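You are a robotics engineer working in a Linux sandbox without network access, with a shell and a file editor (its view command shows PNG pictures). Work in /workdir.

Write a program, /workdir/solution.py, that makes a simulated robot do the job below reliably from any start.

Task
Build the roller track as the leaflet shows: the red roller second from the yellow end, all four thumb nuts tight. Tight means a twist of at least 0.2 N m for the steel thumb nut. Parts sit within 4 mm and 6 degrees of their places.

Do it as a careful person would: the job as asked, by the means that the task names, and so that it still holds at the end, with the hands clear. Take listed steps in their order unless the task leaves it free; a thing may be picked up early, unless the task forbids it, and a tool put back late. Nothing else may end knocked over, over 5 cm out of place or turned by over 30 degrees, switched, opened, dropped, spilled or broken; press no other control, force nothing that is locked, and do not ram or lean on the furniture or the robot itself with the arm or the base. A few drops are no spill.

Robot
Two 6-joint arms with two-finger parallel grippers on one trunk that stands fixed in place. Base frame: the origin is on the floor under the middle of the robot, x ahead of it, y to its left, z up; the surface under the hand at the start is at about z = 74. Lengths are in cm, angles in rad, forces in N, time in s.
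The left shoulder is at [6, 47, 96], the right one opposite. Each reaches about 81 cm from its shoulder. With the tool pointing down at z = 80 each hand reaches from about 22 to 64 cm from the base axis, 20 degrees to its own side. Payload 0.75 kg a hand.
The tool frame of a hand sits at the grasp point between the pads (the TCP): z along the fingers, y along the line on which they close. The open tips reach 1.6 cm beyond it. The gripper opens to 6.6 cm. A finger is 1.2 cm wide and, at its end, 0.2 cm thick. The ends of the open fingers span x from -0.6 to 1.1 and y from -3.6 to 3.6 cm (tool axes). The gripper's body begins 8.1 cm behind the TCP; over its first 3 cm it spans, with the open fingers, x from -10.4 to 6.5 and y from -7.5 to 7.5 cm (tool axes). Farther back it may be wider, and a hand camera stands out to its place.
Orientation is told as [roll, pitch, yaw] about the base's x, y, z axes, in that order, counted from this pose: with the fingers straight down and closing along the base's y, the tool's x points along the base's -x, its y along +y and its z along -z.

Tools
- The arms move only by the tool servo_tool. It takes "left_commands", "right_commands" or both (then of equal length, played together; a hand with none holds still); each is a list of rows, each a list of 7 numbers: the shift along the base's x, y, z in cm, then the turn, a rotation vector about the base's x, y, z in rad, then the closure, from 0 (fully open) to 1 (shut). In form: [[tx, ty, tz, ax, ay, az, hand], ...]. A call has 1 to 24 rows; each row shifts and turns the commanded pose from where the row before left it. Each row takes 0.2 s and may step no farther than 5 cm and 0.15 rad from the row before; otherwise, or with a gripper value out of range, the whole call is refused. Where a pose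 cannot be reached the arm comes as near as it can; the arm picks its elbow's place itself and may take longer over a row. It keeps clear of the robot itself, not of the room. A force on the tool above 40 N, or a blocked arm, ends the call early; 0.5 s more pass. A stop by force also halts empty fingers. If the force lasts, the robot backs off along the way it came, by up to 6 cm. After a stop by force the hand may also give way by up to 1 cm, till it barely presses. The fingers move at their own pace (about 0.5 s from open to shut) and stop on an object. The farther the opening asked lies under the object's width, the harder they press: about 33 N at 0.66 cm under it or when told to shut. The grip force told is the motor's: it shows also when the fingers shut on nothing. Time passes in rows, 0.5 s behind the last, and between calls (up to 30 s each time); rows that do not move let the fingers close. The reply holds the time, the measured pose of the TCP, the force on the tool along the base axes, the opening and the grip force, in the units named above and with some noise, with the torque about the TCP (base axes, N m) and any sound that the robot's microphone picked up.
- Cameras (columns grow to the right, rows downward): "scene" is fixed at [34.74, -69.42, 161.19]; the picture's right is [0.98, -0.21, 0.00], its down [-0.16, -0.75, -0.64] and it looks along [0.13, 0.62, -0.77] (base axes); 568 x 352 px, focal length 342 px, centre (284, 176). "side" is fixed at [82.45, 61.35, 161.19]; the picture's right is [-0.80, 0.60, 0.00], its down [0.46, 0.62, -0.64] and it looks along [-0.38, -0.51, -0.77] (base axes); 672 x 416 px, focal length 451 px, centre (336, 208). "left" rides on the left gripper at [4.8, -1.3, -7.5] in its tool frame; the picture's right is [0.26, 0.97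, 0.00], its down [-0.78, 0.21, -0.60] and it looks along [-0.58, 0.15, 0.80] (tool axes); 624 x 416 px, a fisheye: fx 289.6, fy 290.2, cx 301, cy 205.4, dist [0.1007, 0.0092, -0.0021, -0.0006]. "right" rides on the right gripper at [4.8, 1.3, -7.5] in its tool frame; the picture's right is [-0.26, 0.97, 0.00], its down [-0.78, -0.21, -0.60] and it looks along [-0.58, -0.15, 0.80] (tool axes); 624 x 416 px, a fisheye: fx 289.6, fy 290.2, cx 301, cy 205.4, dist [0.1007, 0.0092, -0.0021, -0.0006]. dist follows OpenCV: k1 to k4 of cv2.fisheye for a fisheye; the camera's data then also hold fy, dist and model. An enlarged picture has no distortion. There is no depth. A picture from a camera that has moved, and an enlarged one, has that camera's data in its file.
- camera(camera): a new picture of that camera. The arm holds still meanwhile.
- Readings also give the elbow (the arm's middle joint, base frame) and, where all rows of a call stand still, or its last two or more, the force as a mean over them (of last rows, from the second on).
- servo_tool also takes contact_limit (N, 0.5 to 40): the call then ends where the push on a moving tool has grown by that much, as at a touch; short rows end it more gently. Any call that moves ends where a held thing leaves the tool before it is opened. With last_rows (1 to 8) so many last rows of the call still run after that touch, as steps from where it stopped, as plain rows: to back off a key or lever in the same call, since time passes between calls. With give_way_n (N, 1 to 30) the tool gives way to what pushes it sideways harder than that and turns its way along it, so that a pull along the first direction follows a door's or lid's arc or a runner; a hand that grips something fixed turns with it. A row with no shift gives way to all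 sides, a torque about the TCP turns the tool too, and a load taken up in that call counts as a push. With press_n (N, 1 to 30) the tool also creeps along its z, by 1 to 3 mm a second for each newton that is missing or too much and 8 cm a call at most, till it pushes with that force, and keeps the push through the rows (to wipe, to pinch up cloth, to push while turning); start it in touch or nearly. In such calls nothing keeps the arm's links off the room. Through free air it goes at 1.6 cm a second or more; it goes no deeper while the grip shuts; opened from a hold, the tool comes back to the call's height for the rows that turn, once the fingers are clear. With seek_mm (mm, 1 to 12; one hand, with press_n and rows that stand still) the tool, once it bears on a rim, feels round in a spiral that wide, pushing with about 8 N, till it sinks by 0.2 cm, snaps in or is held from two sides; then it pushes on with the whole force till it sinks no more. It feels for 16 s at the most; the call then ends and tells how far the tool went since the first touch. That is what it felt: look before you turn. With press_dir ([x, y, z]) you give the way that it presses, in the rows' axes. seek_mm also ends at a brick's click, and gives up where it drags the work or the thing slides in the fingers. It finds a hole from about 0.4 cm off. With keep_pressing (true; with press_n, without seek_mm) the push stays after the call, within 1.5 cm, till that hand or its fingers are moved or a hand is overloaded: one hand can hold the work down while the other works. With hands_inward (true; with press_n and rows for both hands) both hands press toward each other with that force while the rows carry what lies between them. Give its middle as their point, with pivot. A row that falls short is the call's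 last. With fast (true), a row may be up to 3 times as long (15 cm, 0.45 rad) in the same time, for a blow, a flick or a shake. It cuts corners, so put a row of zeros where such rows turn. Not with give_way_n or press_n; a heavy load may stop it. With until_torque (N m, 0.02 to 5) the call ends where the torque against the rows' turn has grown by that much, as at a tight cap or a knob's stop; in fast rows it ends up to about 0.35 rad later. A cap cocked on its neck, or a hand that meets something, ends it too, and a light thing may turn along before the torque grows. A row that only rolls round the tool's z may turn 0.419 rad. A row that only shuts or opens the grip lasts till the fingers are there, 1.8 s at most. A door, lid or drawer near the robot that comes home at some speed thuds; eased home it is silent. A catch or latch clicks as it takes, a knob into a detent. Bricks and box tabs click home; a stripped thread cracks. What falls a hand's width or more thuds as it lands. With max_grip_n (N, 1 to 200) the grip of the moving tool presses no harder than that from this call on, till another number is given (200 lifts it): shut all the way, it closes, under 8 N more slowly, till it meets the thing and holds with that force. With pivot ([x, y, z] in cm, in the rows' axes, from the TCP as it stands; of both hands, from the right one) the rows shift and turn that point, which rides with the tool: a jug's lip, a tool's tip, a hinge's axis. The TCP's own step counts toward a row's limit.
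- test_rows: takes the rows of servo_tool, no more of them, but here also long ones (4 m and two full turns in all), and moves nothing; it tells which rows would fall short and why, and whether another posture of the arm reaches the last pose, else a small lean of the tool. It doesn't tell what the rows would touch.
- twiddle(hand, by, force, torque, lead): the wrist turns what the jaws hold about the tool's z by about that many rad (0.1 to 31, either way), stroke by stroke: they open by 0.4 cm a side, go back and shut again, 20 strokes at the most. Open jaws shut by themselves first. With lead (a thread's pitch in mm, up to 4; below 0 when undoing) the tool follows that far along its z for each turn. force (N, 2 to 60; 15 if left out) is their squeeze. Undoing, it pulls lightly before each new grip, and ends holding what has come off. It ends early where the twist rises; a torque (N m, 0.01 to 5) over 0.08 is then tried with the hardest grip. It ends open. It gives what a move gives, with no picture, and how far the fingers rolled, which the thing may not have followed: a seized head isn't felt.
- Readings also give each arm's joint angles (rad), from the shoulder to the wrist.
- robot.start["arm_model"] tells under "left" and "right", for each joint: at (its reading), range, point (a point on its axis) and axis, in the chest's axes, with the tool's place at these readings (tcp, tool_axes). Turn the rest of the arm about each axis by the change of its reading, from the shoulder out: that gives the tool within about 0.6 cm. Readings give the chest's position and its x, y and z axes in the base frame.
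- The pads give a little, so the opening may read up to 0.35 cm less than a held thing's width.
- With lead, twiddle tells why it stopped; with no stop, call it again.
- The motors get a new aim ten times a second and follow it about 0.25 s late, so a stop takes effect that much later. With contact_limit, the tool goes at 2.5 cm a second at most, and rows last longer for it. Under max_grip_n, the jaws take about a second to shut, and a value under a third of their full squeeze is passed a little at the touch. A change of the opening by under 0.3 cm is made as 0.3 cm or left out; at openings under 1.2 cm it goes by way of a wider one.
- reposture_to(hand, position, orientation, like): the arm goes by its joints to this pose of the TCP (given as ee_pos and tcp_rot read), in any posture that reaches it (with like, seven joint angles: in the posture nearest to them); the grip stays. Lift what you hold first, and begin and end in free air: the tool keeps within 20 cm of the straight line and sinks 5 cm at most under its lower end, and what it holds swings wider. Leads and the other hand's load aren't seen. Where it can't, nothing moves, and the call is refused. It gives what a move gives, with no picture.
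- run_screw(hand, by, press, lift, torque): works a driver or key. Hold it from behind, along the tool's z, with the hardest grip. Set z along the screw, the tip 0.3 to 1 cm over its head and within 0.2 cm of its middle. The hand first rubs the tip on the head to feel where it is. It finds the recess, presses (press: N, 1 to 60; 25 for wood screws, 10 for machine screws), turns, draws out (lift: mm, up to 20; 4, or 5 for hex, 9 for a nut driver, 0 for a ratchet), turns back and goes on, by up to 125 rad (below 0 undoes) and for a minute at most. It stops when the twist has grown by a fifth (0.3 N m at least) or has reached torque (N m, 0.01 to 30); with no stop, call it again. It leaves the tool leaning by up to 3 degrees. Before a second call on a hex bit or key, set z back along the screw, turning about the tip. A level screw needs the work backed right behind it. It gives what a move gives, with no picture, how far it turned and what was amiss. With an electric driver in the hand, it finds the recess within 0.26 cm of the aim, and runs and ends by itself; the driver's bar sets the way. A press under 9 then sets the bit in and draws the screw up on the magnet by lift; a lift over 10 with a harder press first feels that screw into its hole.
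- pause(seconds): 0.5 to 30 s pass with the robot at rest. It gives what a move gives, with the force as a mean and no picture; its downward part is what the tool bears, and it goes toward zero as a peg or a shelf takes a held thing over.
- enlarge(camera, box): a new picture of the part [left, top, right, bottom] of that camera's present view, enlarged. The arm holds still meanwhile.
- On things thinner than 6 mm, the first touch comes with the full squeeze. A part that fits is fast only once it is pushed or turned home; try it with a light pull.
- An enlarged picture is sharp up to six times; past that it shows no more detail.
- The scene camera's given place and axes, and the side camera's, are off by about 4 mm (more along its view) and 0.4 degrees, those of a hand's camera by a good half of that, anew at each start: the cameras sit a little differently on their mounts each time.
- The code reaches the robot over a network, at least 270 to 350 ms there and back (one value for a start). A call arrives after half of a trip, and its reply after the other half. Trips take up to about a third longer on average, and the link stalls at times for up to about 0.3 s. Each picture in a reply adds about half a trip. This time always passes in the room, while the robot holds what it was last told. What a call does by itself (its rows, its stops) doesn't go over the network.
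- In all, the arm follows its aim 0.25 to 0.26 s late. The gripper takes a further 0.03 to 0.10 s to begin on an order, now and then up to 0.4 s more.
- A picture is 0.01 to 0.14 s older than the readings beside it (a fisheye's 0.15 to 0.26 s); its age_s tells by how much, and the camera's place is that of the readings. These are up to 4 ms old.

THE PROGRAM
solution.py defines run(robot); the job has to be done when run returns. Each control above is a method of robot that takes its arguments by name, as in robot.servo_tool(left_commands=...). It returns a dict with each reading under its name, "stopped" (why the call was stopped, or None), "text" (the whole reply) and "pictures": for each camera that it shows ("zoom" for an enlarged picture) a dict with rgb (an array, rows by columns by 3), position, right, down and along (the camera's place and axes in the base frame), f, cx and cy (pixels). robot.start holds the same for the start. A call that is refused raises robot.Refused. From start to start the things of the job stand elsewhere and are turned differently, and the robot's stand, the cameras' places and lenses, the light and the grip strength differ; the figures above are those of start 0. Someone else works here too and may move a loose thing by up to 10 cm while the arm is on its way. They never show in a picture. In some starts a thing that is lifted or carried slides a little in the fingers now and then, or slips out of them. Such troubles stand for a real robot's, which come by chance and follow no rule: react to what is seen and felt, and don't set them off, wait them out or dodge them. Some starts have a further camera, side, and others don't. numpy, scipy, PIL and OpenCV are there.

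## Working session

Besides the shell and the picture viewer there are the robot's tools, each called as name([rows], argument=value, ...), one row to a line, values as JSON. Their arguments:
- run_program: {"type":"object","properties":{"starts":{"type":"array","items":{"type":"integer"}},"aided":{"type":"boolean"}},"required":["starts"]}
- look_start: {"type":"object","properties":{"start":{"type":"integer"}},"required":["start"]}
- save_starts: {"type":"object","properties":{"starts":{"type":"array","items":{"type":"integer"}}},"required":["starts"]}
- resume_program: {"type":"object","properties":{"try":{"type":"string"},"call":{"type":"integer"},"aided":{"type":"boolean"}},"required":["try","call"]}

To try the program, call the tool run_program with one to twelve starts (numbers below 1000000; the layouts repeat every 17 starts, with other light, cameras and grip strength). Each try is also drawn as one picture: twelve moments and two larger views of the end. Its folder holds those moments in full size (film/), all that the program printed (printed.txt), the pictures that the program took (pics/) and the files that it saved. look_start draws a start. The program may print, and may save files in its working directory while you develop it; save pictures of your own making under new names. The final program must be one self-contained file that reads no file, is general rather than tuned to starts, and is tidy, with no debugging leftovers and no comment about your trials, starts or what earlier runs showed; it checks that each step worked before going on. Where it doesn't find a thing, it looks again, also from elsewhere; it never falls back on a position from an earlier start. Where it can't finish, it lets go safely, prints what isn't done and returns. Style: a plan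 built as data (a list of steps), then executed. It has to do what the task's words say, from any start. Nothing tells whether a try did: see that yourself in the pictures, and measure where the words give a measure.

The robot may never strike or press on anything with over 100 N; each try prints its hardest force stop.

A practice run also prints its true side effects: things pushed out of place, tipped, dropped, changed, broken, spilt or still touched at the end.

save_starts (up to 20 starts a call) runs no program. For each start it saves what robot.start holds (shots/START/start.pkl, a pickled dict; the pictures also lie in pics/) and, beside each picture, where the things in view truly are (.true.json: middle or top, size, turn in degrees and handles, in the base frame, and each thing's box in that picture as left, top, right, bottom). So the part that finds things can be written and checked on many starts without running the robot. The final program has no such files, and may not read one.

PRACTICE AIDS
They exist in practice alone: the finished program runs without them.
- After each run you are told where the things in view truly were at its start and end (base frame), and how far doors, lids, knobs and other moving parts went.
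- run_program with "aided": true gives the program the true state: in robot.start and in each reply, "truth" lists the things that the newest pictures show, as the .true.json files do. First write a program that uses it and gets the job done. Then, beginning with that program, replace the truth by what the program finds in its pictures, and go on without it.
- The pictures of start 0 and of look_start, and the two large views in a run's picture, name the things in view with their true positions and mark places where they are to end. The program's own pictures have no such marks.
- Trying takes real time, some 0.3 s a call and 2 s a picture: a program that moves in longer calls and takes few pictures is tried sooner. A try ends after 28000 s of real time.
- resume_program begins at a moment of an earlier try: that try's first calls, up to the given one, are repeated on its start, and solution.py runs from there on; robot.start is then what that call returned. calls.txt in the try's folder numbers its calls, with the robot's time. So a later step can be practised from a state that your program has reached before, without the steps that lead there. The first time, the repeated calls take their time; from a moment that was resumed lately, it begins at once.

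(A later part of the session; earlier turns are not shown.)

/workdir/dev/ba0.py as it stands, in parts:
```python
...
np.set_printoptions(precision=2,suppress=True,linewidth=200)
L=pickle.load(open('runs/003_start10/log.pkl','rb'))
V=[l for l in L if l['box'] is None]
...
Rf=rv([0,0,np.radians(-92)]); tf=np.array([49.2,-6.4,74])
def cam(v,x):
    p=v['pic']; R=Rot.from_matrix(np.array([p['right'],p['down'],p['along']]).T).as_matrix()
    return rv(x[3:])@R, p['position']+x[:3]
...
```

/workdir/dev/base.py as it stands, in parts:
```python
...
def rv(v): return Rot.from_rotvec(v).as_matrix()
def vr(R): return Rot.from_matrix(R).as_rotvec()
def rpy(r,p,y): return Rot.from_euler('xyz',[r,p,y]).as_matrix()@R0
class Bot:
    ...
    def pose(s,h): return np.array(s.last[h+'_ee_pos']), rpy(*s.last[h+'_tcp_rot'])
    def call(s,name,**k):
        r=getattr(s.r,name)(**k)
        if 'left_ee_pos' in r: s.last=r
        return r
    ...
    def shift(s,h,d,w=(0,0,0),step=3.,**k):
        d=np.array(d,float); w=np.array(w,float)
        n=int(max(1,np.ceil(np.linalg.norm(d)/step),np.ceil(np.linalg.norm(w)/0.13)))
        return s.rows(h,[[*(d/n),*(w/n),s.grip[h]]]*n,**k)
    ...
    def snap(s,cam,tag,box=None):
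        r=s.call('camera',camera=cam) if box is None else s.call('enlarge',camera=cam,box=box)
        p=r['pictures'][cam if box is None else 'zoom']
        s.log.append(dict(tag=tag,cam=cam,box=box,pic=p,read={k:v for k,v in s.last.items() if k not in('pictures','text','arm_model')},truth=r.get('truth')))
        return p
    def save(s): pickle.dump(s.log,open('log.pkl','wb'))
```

```bash
cd /workdir; cat > dev/geo.py <<'EOF'
"""multi-view geometry fitting tools (development only)"""
import sys; sys.path.insert(0,'/workdir/dev')
from base import *
from scipy.optimize import least_squares
np.set_printoptions(precision=3,suppress=True,linewidth=200)
def proj(p,Pc):
    if p.get('model')=='fisheye':
        r=np.hypot(Pc[...,0],Pc[...,1]); th=np.arctan2(r,Pc[...,2]); k=p['dist']; t2=th*th
        d=th*(1+t2*(k[0]+t2*(k[1]+t2*(k[2]+t2*k[3]))))/np.maximum(r,1e-9)
        return np.stack([p['f']*d*Pc[...,0]+p['cx'],p['fy']*d*Pc[...,1]+p['cy']],-1)
    z=np.maximum(Pc[...,2],1e-3)
    return np.stack([p['f']*Pc[...,0]/z+p['cx'],p['f']*Pc[...,1]/z+p['cy']],-1)
def unproj(p,uv):
    x=(uv[...,0]-p['cx'])/p['f']; y=(uv[...,1]-p['cy'])/p.get('fy',p['f'])
    if p.get('model')=='fisheye':
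        d=np.maximum(np.hypot(x,y),1e-9); th=d.copy(); k=p['dist']
        for i in range(12):
            t2=th*th; th=th-(th*(1+t2*(k[0]+t2*(k[1]+t2*(k[2]+t2*k[3]))))-d)/(1+3*k[0]*t2+5*k[1]*t2*t2)
        return np.stack([np.sin(th)*x/d,np.sin(th)*y/d,np.cos(th)],-1)
    v=np.stack([x,y,np.ones_like(x)],-1); return v/np.linalg.norm(v,axis=-1,keepdims=True)
def camR(p): return Rot.from_matrix(np.array([p['right'],p['down'],p['along']]).T).as_matrix()
class Mod:
    def __init__(s): s.P=[];s.D=[];s.N1=[];s.N2=[];s.box=[];s.cyl=[];s.tag=[]
    def seg(s,a,b,n1,n2,n,tag=''):
        a=np.array(a,float);b=np.array(b,float); t=(np.arange(n)[:,None]+1)/(n+1)
        s.P.append(a+t*(b-a)); s.D.append(np.tile((b-a)/np.linalg.norm(b-a),(n,1))); s.N1.append(np.tile(n1,(n,1))); s.N2.append(np.tile(n2,(n,1))); s.tag+=[tag]*n
    def prism(s,prof,y0,y1,ns,ny,skipbottom=True):
        prof=np.array(prof,float); m=len(prof); nr=[]
        for i in range(m):
            d=prof[(i+1)%m]-prof[i]; d/=np.linalg.norm(d); nr.append(np.array([-d[1],0,d[0]]))
        for i in range(m):
            a,b=prof[i],prof[(i+1)%m]
            if not(skipbottom and nr[i][2]<-.9):
                for y,sg in((y0,-1),(y1,1)): s.seg([a[0],y,a[1]],[b[0],y,b[1]],nr[i],[0,sg,0],ns[i])
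            if not(skipbottom and min(nr[i][2],nr[i-1][2])<-.9): s.seg([a[0],y0,a[1]],[a[0],y1,a[1]],nr[i],nr[i-1],ny)
    def cuboid(s,lo,hi,ns,ny,skipbottom=True):
        s.prism([(lo[0],lo[2]),(lo[0],hi[2]),(hi[0],hi[2]),(hi[0],lo[2])],lo[1],hi[1],[ns[1],ns[0],ns[1],ns[0]],ny,skipbottom); s.box.append((lo,hi))
    def ring(s,c,ax,r,n,face,hole=False,sharp=True):
        ax=np.array(ax,float); u=np.cross(ax,[1,0,0] if abs(ax[0])<.9 else [0,1,0]); v=np.cross(ax,u); a=np.arange(n)[:,None]*2*np.pi/n
        rad=np.cos(a)*u+np.sin(a)*v
        s.P.append(c+r*rad); s.D.append(np.cross(ax,rad)); s.N1.append(np.tile(ax*face,(n,1))); s.N2.append(np.tile(ax*face,(n,1)) if hole else rad); s.tag+=['']*n
    def rod(s,a,b,r,n): s.cyl.append((np.array(a,float),np.array(b,float),r,n))
    def at(s,eye):
        P=list(s.P);D=list(s.D)
        vis=[((np.einsum('ij,ij->i',eye-p,n1)>0)|(np.einsum('ij,ij->i',eye-p,n2)>0)) for p,n1,n2 in zip(s.P,s.N1,s.N2)]
        for a,b,r,n in s.cyl:
            ax=(b-a)/np.linalg.norm(b-a); e=eye-a; e=e-ax*(e@ax); d=np.linalg.norm(e); e/=d; c=min(r/d,.99); t=(np.arange(n)[:,None]+1)/(n+1)
            for sg in(-1,1):
                P.append(a+t*(b-a)+r*(c*e+sg*np.sqrt(1-c*c)*np.cross(ax,e))); D.append(np.tile(ax,(n,1))); vis.append(np.ones(n,bool))
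        return np.vstack(P),np.vstack(D),np.concatenate(vis)
    def hidden(s,P,eye):
        if not s.box: return np.zeros(len(P),bool)
        B=np.array(s.box,float); d=eye-P; d=np.where(abs(d)<1e-9,1e-9,d)
        t0=(B[None,:,0]+.03-P[:,None])/d[:,None]; t1=(B[None,:,1]-.03-P[:,None])/d[:,None]
        lo=np.minimum(t0,t1).max(2); hi=np.maximum(t0,t1).min(2)
        return ((hi>np.maximum(lo,0))&(lo<1)).any(1)
def search(img,uv,nrm,R,thr=5):
    s=np.arange(-R-2,R+2.01,.5); tg=np.stack([-nrm[:,1],nrm[:,0]],1); prof=0
    for k in(-1.5,0,1.5):
        q=(uv[:,None]+s[None,:,None]*nrm[:,None]+k*tg[:,None]).astype(np.float32)
        prof=prof+cv2.remap(img,q[...,0],q[...,1],cv2.INTER_CUBIC,borderMode=cv2.BORDER_REPLICATE)/3
    g=np.linalg.norm(prof[:,3:]-prof[:,:-3],axis=2); s=(s[3:]+s[:-3])/2
    pk=(g[:,1:-1]>=g[:,:-2])&(g[:,1:-1]>g[:,2:])&(g[:,1:-1]>thr)
    sc=np.where(pk,g[:,1:-1]**.5*np.exp(-(s[1:-1]/R)**2),0); i=sc.argmax(1); r=np.arange(len(i)); ok=sc[r,i]>0
    a,b,c=g[r,i],g[r,i+1],g[r,i+2]
    return s[i+1]+.5*.5*(a-c)/np.minimum(a-2*b+c,-1e-6)*ok,ok,b
def match(view,mod,R,t,rad):
    """R,t camera pose in model coordinates"""
    p=view['pic']; P,D,vis=mod.at(t); vis&=~mod.hidden(P,t)
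    Pc=(P-t)@R; uv=proj(p,Pc); d=proj(p,(P+.01*D-t)@R)-uv; d/=np.maximum(np.linalg.norm(d,axis=1,keepdims=True),1e-9); n=np.stack([-d[:,1],d[:,0]],1)
    h,w=p['rgb'].shape[:2]; vis&=(Pc[:,2]>.5)&(uv[:,0]>4)&(uv[:,0]<w-5)&(uv[:,1]>4)&(uv[:,1]<h-5)
    idx=np.nonzero(vis)[0]
    if view.get('mask') is not None: idx=idx[view['mask'][uv[idx,1].astype(int),uv[idx,0].astype(int)]==0]
    if not len(idx): return idx,uv[idx],n[idx],uv[idx]
    off,ok,g=search(view['img'],uv[idx],n[idx],rad)
    i=idx[ok]
    return i,uv[i]+off[ok,None]*n[i],n[i],uv[idx]
def draw(view,mod,R,t,sc=2,rad=3):
    i,m,n,uv=match(view,mod,R,t,rad)
    im=cv2.resize(view['pic']['rgb'],None,fx=sc,fy=sc,interpolation=cv2.INTER_CUBIC)[:,:,::-1].copy()
    for u in uv: cv2.circle(im,tuple(np.round(((u+.5)*sc-.5)*16).astype(int)),12,(255,0,255),-1,cv2.LINE_AA,4)
    return im
def bundle(views,poses,build,g,rads,free=None,pri=None):
    """views: list with 'k' pose index; poses: list of (R,t)"""
    keys=list(g) if free is None else free
    for rad in rads:
        mod=build(g); Ms=[match(v,mod,*poses[v['k']],rad*(1 if v['pic'].get('model') else 1.6)) for v in views]
        def one(mod,v,M,R,t):
            P=mod.at(t)[0][M[0]]; return np.einsum('ij,ij->i',proj(v['pic'],(P-t)@R)-M[1],M[2])
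        for it in range(3):
            mod=build(g); r=[one(mod,v,M,*poses[v['k']]) for v,M in zip(views,Ms)]; o=np.r_[0,np.cumsum([len(x) for x in r])]
            J=np.zeros((o[-1],len(keys)+6*len(poses)))
            for j,k in enumerate(keys):
                m2=build({**g,k:g[k]+1e-4}); J[:,j]=(np.concatenate([one(m2,v,M,*poses[v['k']]) for v,M in zip(views,Ms)])-np.concatenate(r))/1e-4
            for a,(v,M) in enumerate(zip(views,Ms)):
                R,t=poses[v['k']]
                for j in range(6):
                    e=np.zeros(6); e[j]=1e-5; J[o[a]:o[a+1],len(keys)+6*v['k']+j]=(one(mod,v,M,rv(e[3:])@R,t+e[:3])-r[a])/1e-5
            r=np.concatenate(r); w=1/(1+(r/(rad*.25))**2)
            Hh=(J.T*w)@J+np.diag([1.]*len(keys)+[1,1,1,100,100,100]*len(poses)); dx=-np.linalg.solve(Hh,(J.T*w)@r)
            g={**g,**{k:g[k]+dx[j] for j,k in enumerate(keys)}}
            poses=[(rv(dx[len(keys)+6*k+3:len(keys)+6*k+6])@R,t+dx[len(keys)+6*k:len(keys)+6*k+3]) for k,(R,t) in enumerate(poses)]
        print(rad,len(r),'med',np.median(abs(r)).round(3),{k:round(float(g[k]),3) for k in keys})
    return g,poses
def frame(g):
    m=Mod(); H=g['H']; L=g['L']; prof=[(-L,g['z0']),(-L,H)]; ns=[8]; xs=(np.arange(6)-2.5)*g['P']; sw,cw=g['sw'],g['cw']
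    for x in xs:
        prof+=[(x-cw,H),(x-sw,g['zc']),(x-sw,g['zf']),(x+sw,g['zf']),(x+sw,g['zc']),(x+cw,H)]; ns+=[10,1,2,2,2,1]
    prof+=[(L,H),(L,g['z0'])]; ns+=[10,8,60]
    for y0,y1 in((-g['Wo'],-g['Wi']),(g['Wi'],g['Wo'])):
        m.prism(prof,y0,y1,ns,7); m.box.append(((-L,y0,0),(L,y1,g['zf'])))
        e=np.r_[-L-sw,xs,L+sw]
        for a,b in zip(e[:-1],e[1:]):
            m.box.append(((a+sw,y0,0),(b-sw,y1,g['zc']))); m.box.append(((a+(cw if a>-L else sw),y0,0),(b-(cw if b<L else sw),y1,H)))
        for s in(-1,1):
            c=np.array([s*g['sx'],np.sign(y0)*g['sy'],0]); m.rod(c+[0,0,H+.3],c+[0,0,g['sz']-.2],g['sr'],10); m.ring(c+[0,0,g['sz']],[0,0,1],g['st'],10,1,hole=True)
    for s in(-1,1):
        a,b=sorted((s*g['c0'],s*g['c1'])); m.cuboid((a,-g['Wi'],0),(b,g['Wi'],g['hc']),(6,5),40)
        for y in(-1,1):
            c=np.array([s*g['px'],y*g['py'],0]); m.rod(c+[0,0,g['hc']+.2],c+[0,0,g['pz']-.2],g['pr'],6); m.ring(c+[0,0,g['pz']],[0,0,1],g['pt'],10,1,hole=True)
    return m
G0=dict(L=17.,Wo=9.78,Wi=7.58,H=4.9,z0=0.,P=4.8,sw=.45,cw=.65,zc=4.6,zf=3.9,sx=9.95,sy=8.68,sz=8.1,sr=.3,st=.22,c0=14.6,c1=17.,hc=3.3,px=15.8,py=4.,pz=5.1,pr=.35,pt=.26)
EOF
cat > dev/ba1.py <<'EOF'
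from geo import *
import ba0
x=pickle.load(open('/tmp/ba0.pkl','rb'))
L=ba0.L; poses=[]
for i in range(6):
    R,t=ba0.cam(ba0.V[i],x[7+6*i:13+6*i]); poses.append((ba0.Rf.T@R,ba0.Rf.T@(t-ba0.tf)))
mx=np.max([l['pic']['rgb'].max(2) for l in L if l['box'] is None],0)
mask=cv2.dilate(cv2.morphologyEx((mx<75).astype(np.uint8),cv2.MORPH_OPEN,np.ones((5,5))),np.ones((9,9)))
views=[]
for i,l in enumerate(L):
    p=l['pic']; v=dict(pic=p,k=i//2,img=p['rgb'].astype(np.float32))
    if l['box'] is None: v['mask']=mask; fish=p
    else:
        uv=np.stack(np.meshgrid(np.arange(624.),np.arange(624.)),-1); q=proj(fish,unproj(p,uv)).astype(np.float32); v['mask']=cv2.remap(mask,q[...,0],q[...,1],0)
        print(p['f'],p['cx'],p['cy'],np.degrees(vr(camR(p).T@camR(fish))),p['position']-fish['position'])
    views.append(v)
cv2.imwrite('/tmp/a.png',np.hstack([draw(views[i],frame(G0),*poses[i//2],sc=1.5) for i in (3,9)]))
pickle.dump((views,poses),open('/tmp/v1.pkl','wb'))
EOF
cd dev; sed -i "s#'runs/003#'/workdir/runs/003#" ba0.py; python3 ba1.py
```

```text
678.3 286.2 382.7 [-0.01  0.    0.01] [0.   0.01 0.  ]
678.3 286.2 382.7 [ 0.01 -0.02 -0.02] [0.   0.   0.02]
678.3 286.2 382.7 [0.01 0.   0.  ] [0.   0.   0.01]
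678.3 286.2 382.7 [-0.  0. -0.] [0. 0. 0.]
678.3 286.2 382.7 [-0.01 -0.01 -0.01] [ 0.    0.   -0.01]
678.3 286.2 382.7 [0.   0.01 0.  ] [ 0.   -0.01  0.  ]
```

View /tmp/a.png

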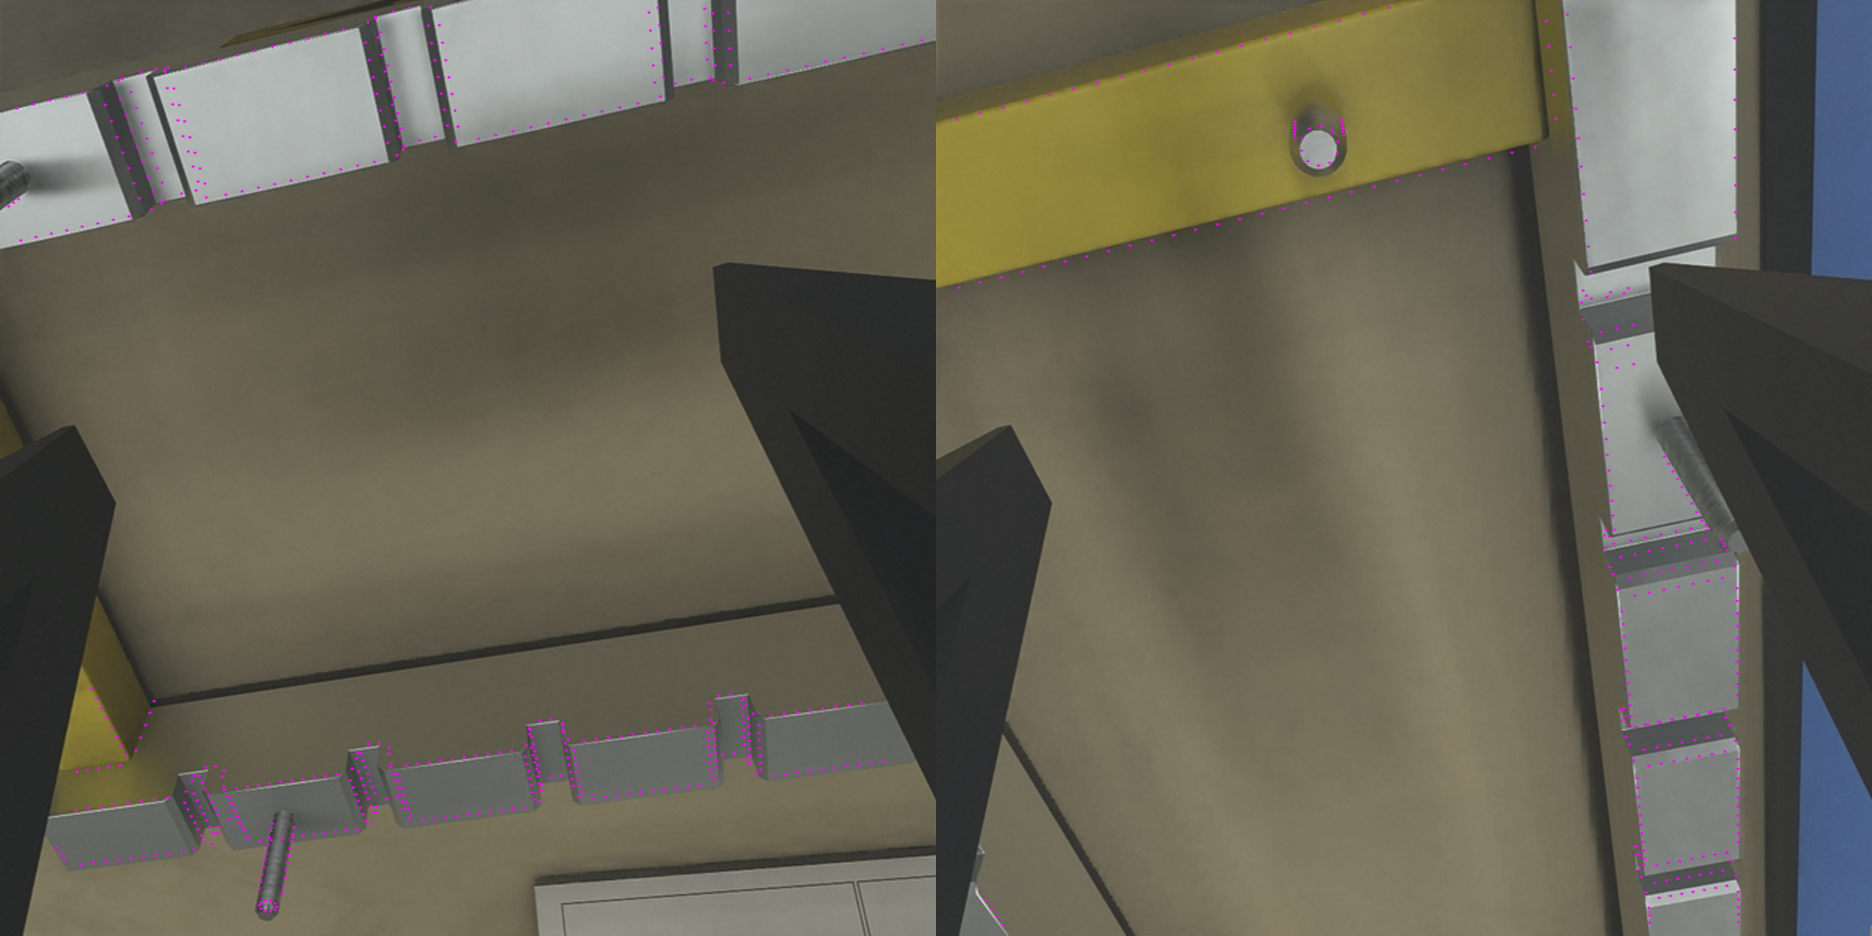

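```bash
cd /workdir/dev; cat > ba2.py <<'EOF'
from geo import *
views,poses=pickle.load(open('/tmp/v1.pkl','rb'))
g={**G0,'P':5.0,'H':4.8,'Wi':7.45,'sx':10.,'sy':8.6,'c0':14.7,'c1':16.9}
g,poses=bundle(views,poses,frame,g,[4,3],free=['Wo','Wi','H','P','c0','c1','hc'])
free=[k for k in g if k not in('L','z0','sz')]
g,poses=bundle(views,poses,frame,g,[3,2,2,1.5,1.5,1.5],free=free)
cv2.imwrite('/tmp/a.png',np.vstack([np.hstack([draw(views[i],frame(g),*poses[i//2],sc=1.2) for i in q]) for q in ((3,9),(7,11))]))
pickle.dump((g,poses),open('/tmp/v2.pkl','wb'))
EOF
time python3 ba2.py
```

```text
4 6906 med 0.55 {'Wo': 9.771, 'Wi': 7.491, 'H': 4.863, 'P': 4.995, 'c0': 14.607, 'c1': 16.954, 'hc': 3.04}
3 6857 med 0.439 {'Wo': 9.765, 'Wi': 7.487, 'H': 4.861, 'P': 4.994, 'c0': 14.597, 'c1': 16.965, 'hc': 3.003}
3 6886 med 0.393 {'Wo': 9.787, 'Wi': 7.503, 'H': 4.844, 'P': 5.002, 'sw': 0.439, 'cw': 0.636, 'zc': 4.621, 'zf': 3.855, 'sx': 10.008, 'sy': 8.674, 'sr': 0.287, 'st': 0.227, 'c0': 14.616, 'c1': 16.985, 'hc': 2.99, 'px': 15.807, 'py': 4.008, 'pz': 5.171, 'pr': 0.374, 'pt': 0.252}
2 6838 med 0.342 {'Wo': 9.796, 'Wi': 7.506, 'H': 4.829, 'P': 5.004, 'sw': 0.435, 'cw': 0.637, 'zc': 4.624, 'zf': 3.837, 'sx': 10.002, 'sy': 8.695, 'sr': 0.289, 'st': 0.227, 'c0': 14.622, 'c1': 16.989, 'hc': 2.975, 'px': 15.808, 'py': 4.001, 'pz': 5.187, 'pr': 0.385, 'pt': 0.251}
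2 6864 med 0.326 {'Wo': 9.801, 'Wi': 7.507, 'H': 4.823, 'P': 5.004, 'sw': 0.435, 'cw': 0.637, 'zc': 4.622, 'zf': 3.83, 'sx': 9.998, 'sy': 8.708, 'sr': 0.295, 'st': 0.227, 'c0': 14.622, 'c1': 16.99, 'hc': 2.974, 'px': 15.806, 'py': 3.993, 'pz': 5.204, 'pr': 0.393, 'pt': 0.25}
1.5 6830 med 0.313 {'Wo': 9.805, 'Wi': 7.506, 'H': 4.822, 'P': 5.004, 'sw': 0.436, 'cw': 0.638, 'zc': 4.623, 'zf': 3.826, 'sx': 9.998, 'sy': 8.713, 'sr': 0.296, 'st': 0.228, 'c0': 14.625, 'c1': 16.991, 'hc': 2.973, 'px': 15.806, 'py': 3.99, 'pz': 5.214, 'pr': 0.396, 'pt': 0.25}
1.5 6822 med 0.307 {'Wo': 9.805, 'Wi': 7.506, 'H': 4.821, 'P': 5.004, 'sw': 0.436, 'cw': 0.638, 'zc': 4.623, 'zf': 3.825, 'sx': 9.998, 'sy': 8.716, 'sr': 0.296, 'st': 0.229, 'c0': 14.625, 'c1': 16.991, 'hc': 2.973, 'px': 15.806, 'py': 3.988, 'pz': 5.216, 'pr': 0.398, 'pt': 0.25}
1.5 6823 med 0.307 {'Wo': 9.805, 'Wi': 7.506, 'H': 4.819, 'P': 5.004, 'sw': 0.435, 'cw': 0.638, 'zc': 4.621, 'zf': 3.822, 'sx': 9.998, 'sy': 8.717, 'sr': 0.296, 'st': 0.229, 'c0': 14.625, 'c1': 16.991, 'hc': 2.971, 'px': 15.806, 'py': 3.988, 'pz': 5.217, 'pr': 0.398, 'pt': 0.25}
real	0m22.283s
user	0m24.841s
sys	0m0.124s
```

View /tmp/a.png

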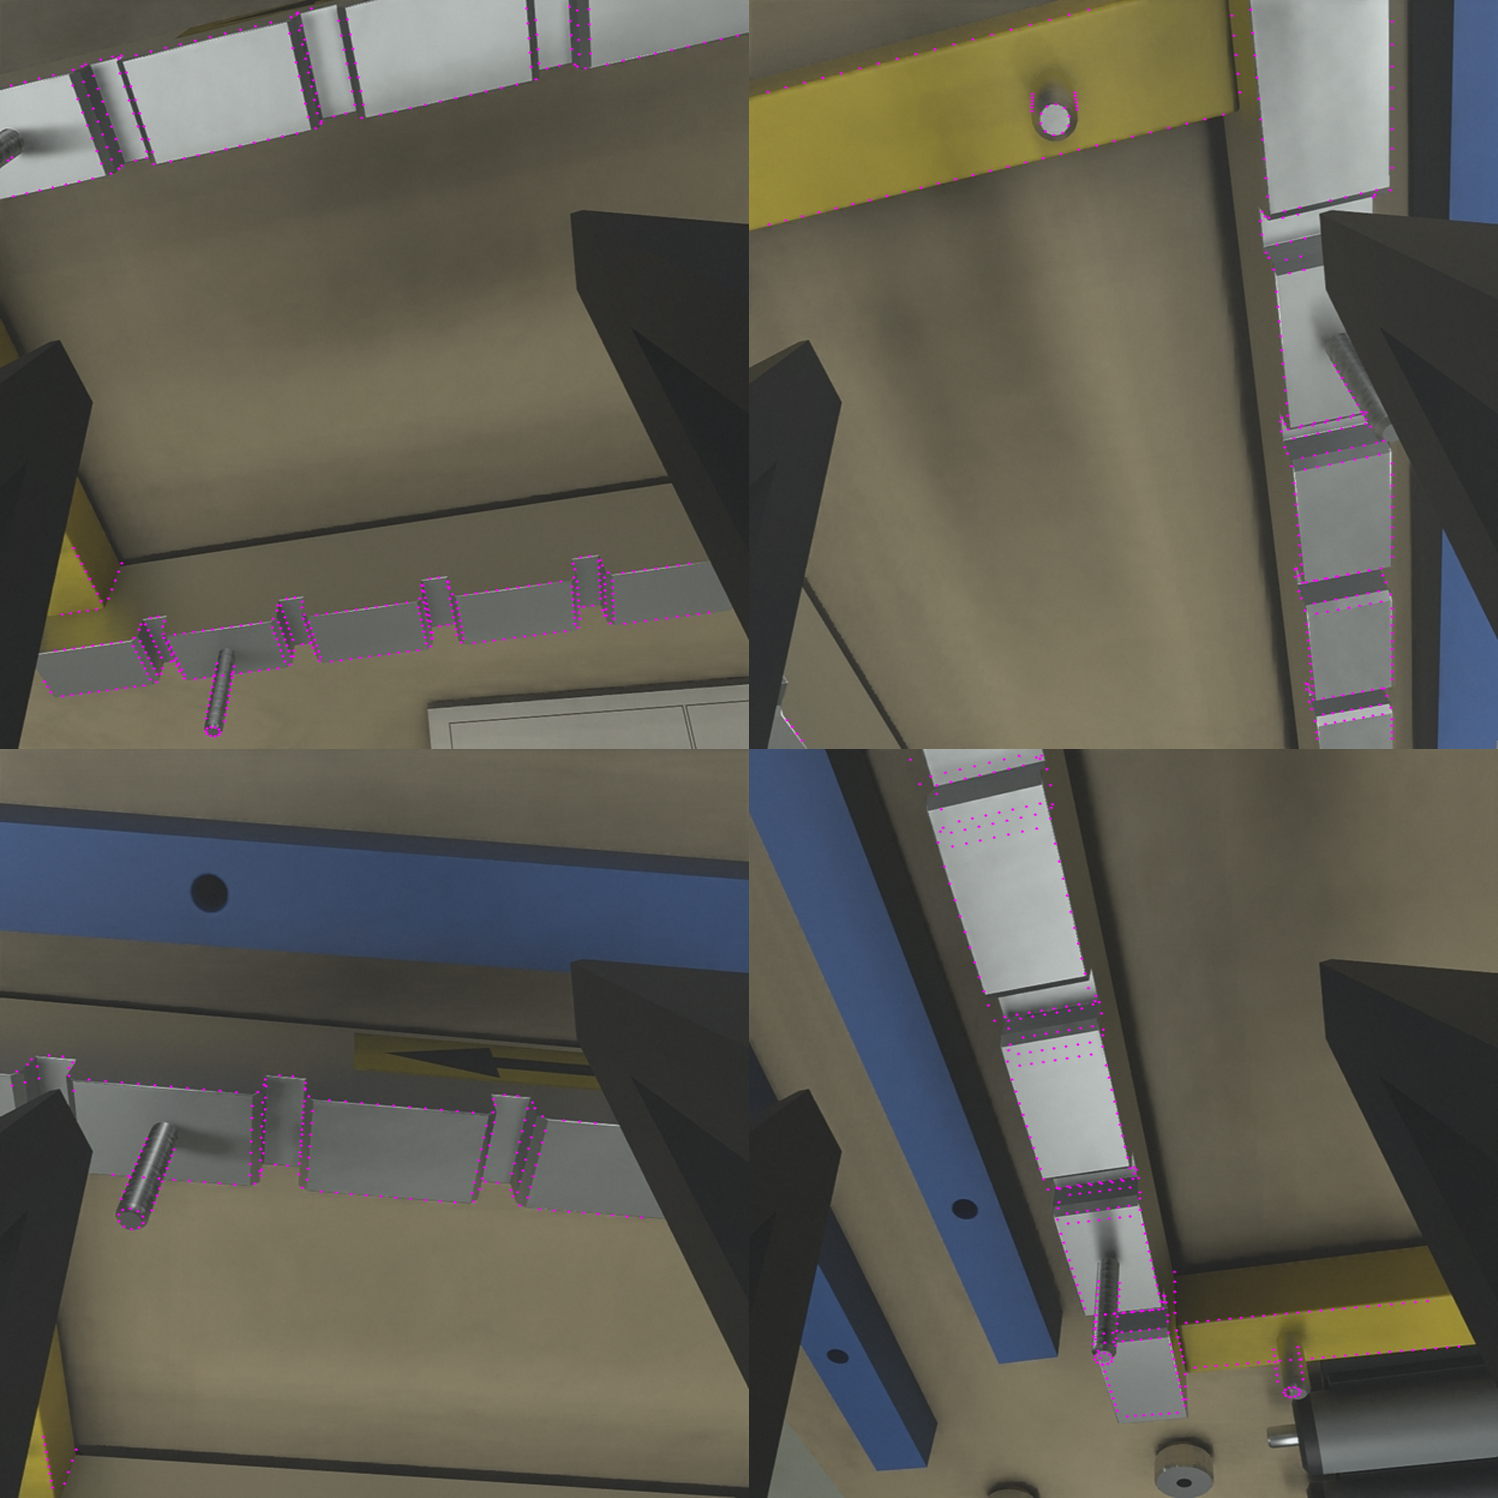

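```bash
cd /workdir; cat > dev/e3.py <<'EOF'
SH={'left':np.array([6,47,96.]),'right':np.array([6,-47,96.])}
def lean(h,p,R):
    d=np.array(p)-SH[h]; d[2]=0; d/=np.linalg.norm(d); ax=np.cross(d,[0,0,1])
    for t in np.arange(0,0.9,0.03):
        R1=rv(ax*t)@R
        if np.linalg.norm(p-20*R1[:,2]-SH[h])<58.5: return R1
    return R1
def run(robot):
    b=Bot(robot); t0=time.time(); H=('left','right'); T=robot.start['truth']
    def both(tg):
        D={}; n=1
        for h in tg:
            p0,Rc=b.pose(h); d=np.array(tg[h][0])-p0; w=vr(tg[h][1]@Rc.T); D[h]=(d,w)
            n=int(max(n,np.ceil(np.linalg.norm(d)/4),np.ceil(np.linalg.norm(w)/0.14)))
        for i in range(0,n,23):
            r=b.call('servo_tool',**{h+'_commands':[[*map(float,D[h][0]/n),*map(float,D[h][1]/n),b.grip[h]]]*min(23,n-i)+[[0]*6+[b.grip[h]]] for h in tg})
            if r['stopped']: print(r['stopped'])
    def grip(c):
        for h in H: b.grip[h]=c
        b.call('servo_tool',**{h+'_commands':[[0]*6+[c]] for h in H})
    sg={'left':1,'right':-1}
    for i,(x,pitch) in enumerate([(32,0.55),(38,0.25),(42,-0.05)]):
        both({h:([x,28*sg[h],103],rpy(0,pitch,0)) for h in H})
        for h in H: b.snap(h,f'survey{i}')
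        if i==1:
            for c in (0.33,0.66,1.):
                grip(c)
                for h in H: b.snap(h,f'grip{c}')
            grip(0.)
            for h in H: b.snap(h,'tips',[180,80,430,230])
    fr=[t for t in T if t['name']=='track frame'][0]; c=np.array(fr['centre'][:2])
    for h in H:
        s=sg[h]; o=[k for k in H if k!=h][0]
        both({o:([30,40*sg[o],103],rpy(0,0,0))})
        for i,(dx,dy,z,yaw) in enumerate([(-4,10,98,0),(-6,8,88,0),(-5.5,8.5,88.5,0),(-6,8,88,0),(-10,16,88,-0.7),(0,16,87,-1.57),(-8,18,90,-1.57),(-3,10,88,0.7),(-6,6,88,1.57)]):
            p=np.r_[c+[dx,dy*s],z]
            both({h:(p,lean(h,p,rpy(0,0,yaw*s)))}); b.snap(h,f'frame{i}')
    both({h:([36,30*sg[h],100],rpy(0,0,0)) for h in H})
    done=set()
    for t in T:
        if t['name'] in done or t['name'] in('track frame','roller rest'): continue
        done.add(t['name']); c=np.array(t['centre']); h='left' if c[1]>0 else 'right'
        yaw=np.radians(t['yaw']+(0 if t['name']=='guide rail' else 90)); ref=-sg[h]*0.5
        yaw=(yaw-ref+np.pi/2)%np.pi-np.pi/2+ref
        if 'nut' in t['name']: yaw=0
        for k,(dz,pitch,off) in enumerate([(12,0,0),(6,0,0),(11,0.45,-2)]):
            R=rpy(0,0,yaw); p=c+[0,0,dz]-R[:,0]*off; R=rv(R[:,1]*pitch)@R
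            both({h:(p,lean(h,p,R))}); b.snap(h,f'{t["name"]}{k}')
        b.snap(h,f'{t["name"]}z',[150,0,450,300])
        b.shift(h,[0,0,8]); both({h:([36,30*sg[h],100],rpy(0,0,0))})
    b.save(); pickle.dump(robot.start,open('start.pkl','wb')); print('end',time.time()-t0)
EOF
cat dev/base.py dev/e3.py > solution.py
```

```text
(no output)
```

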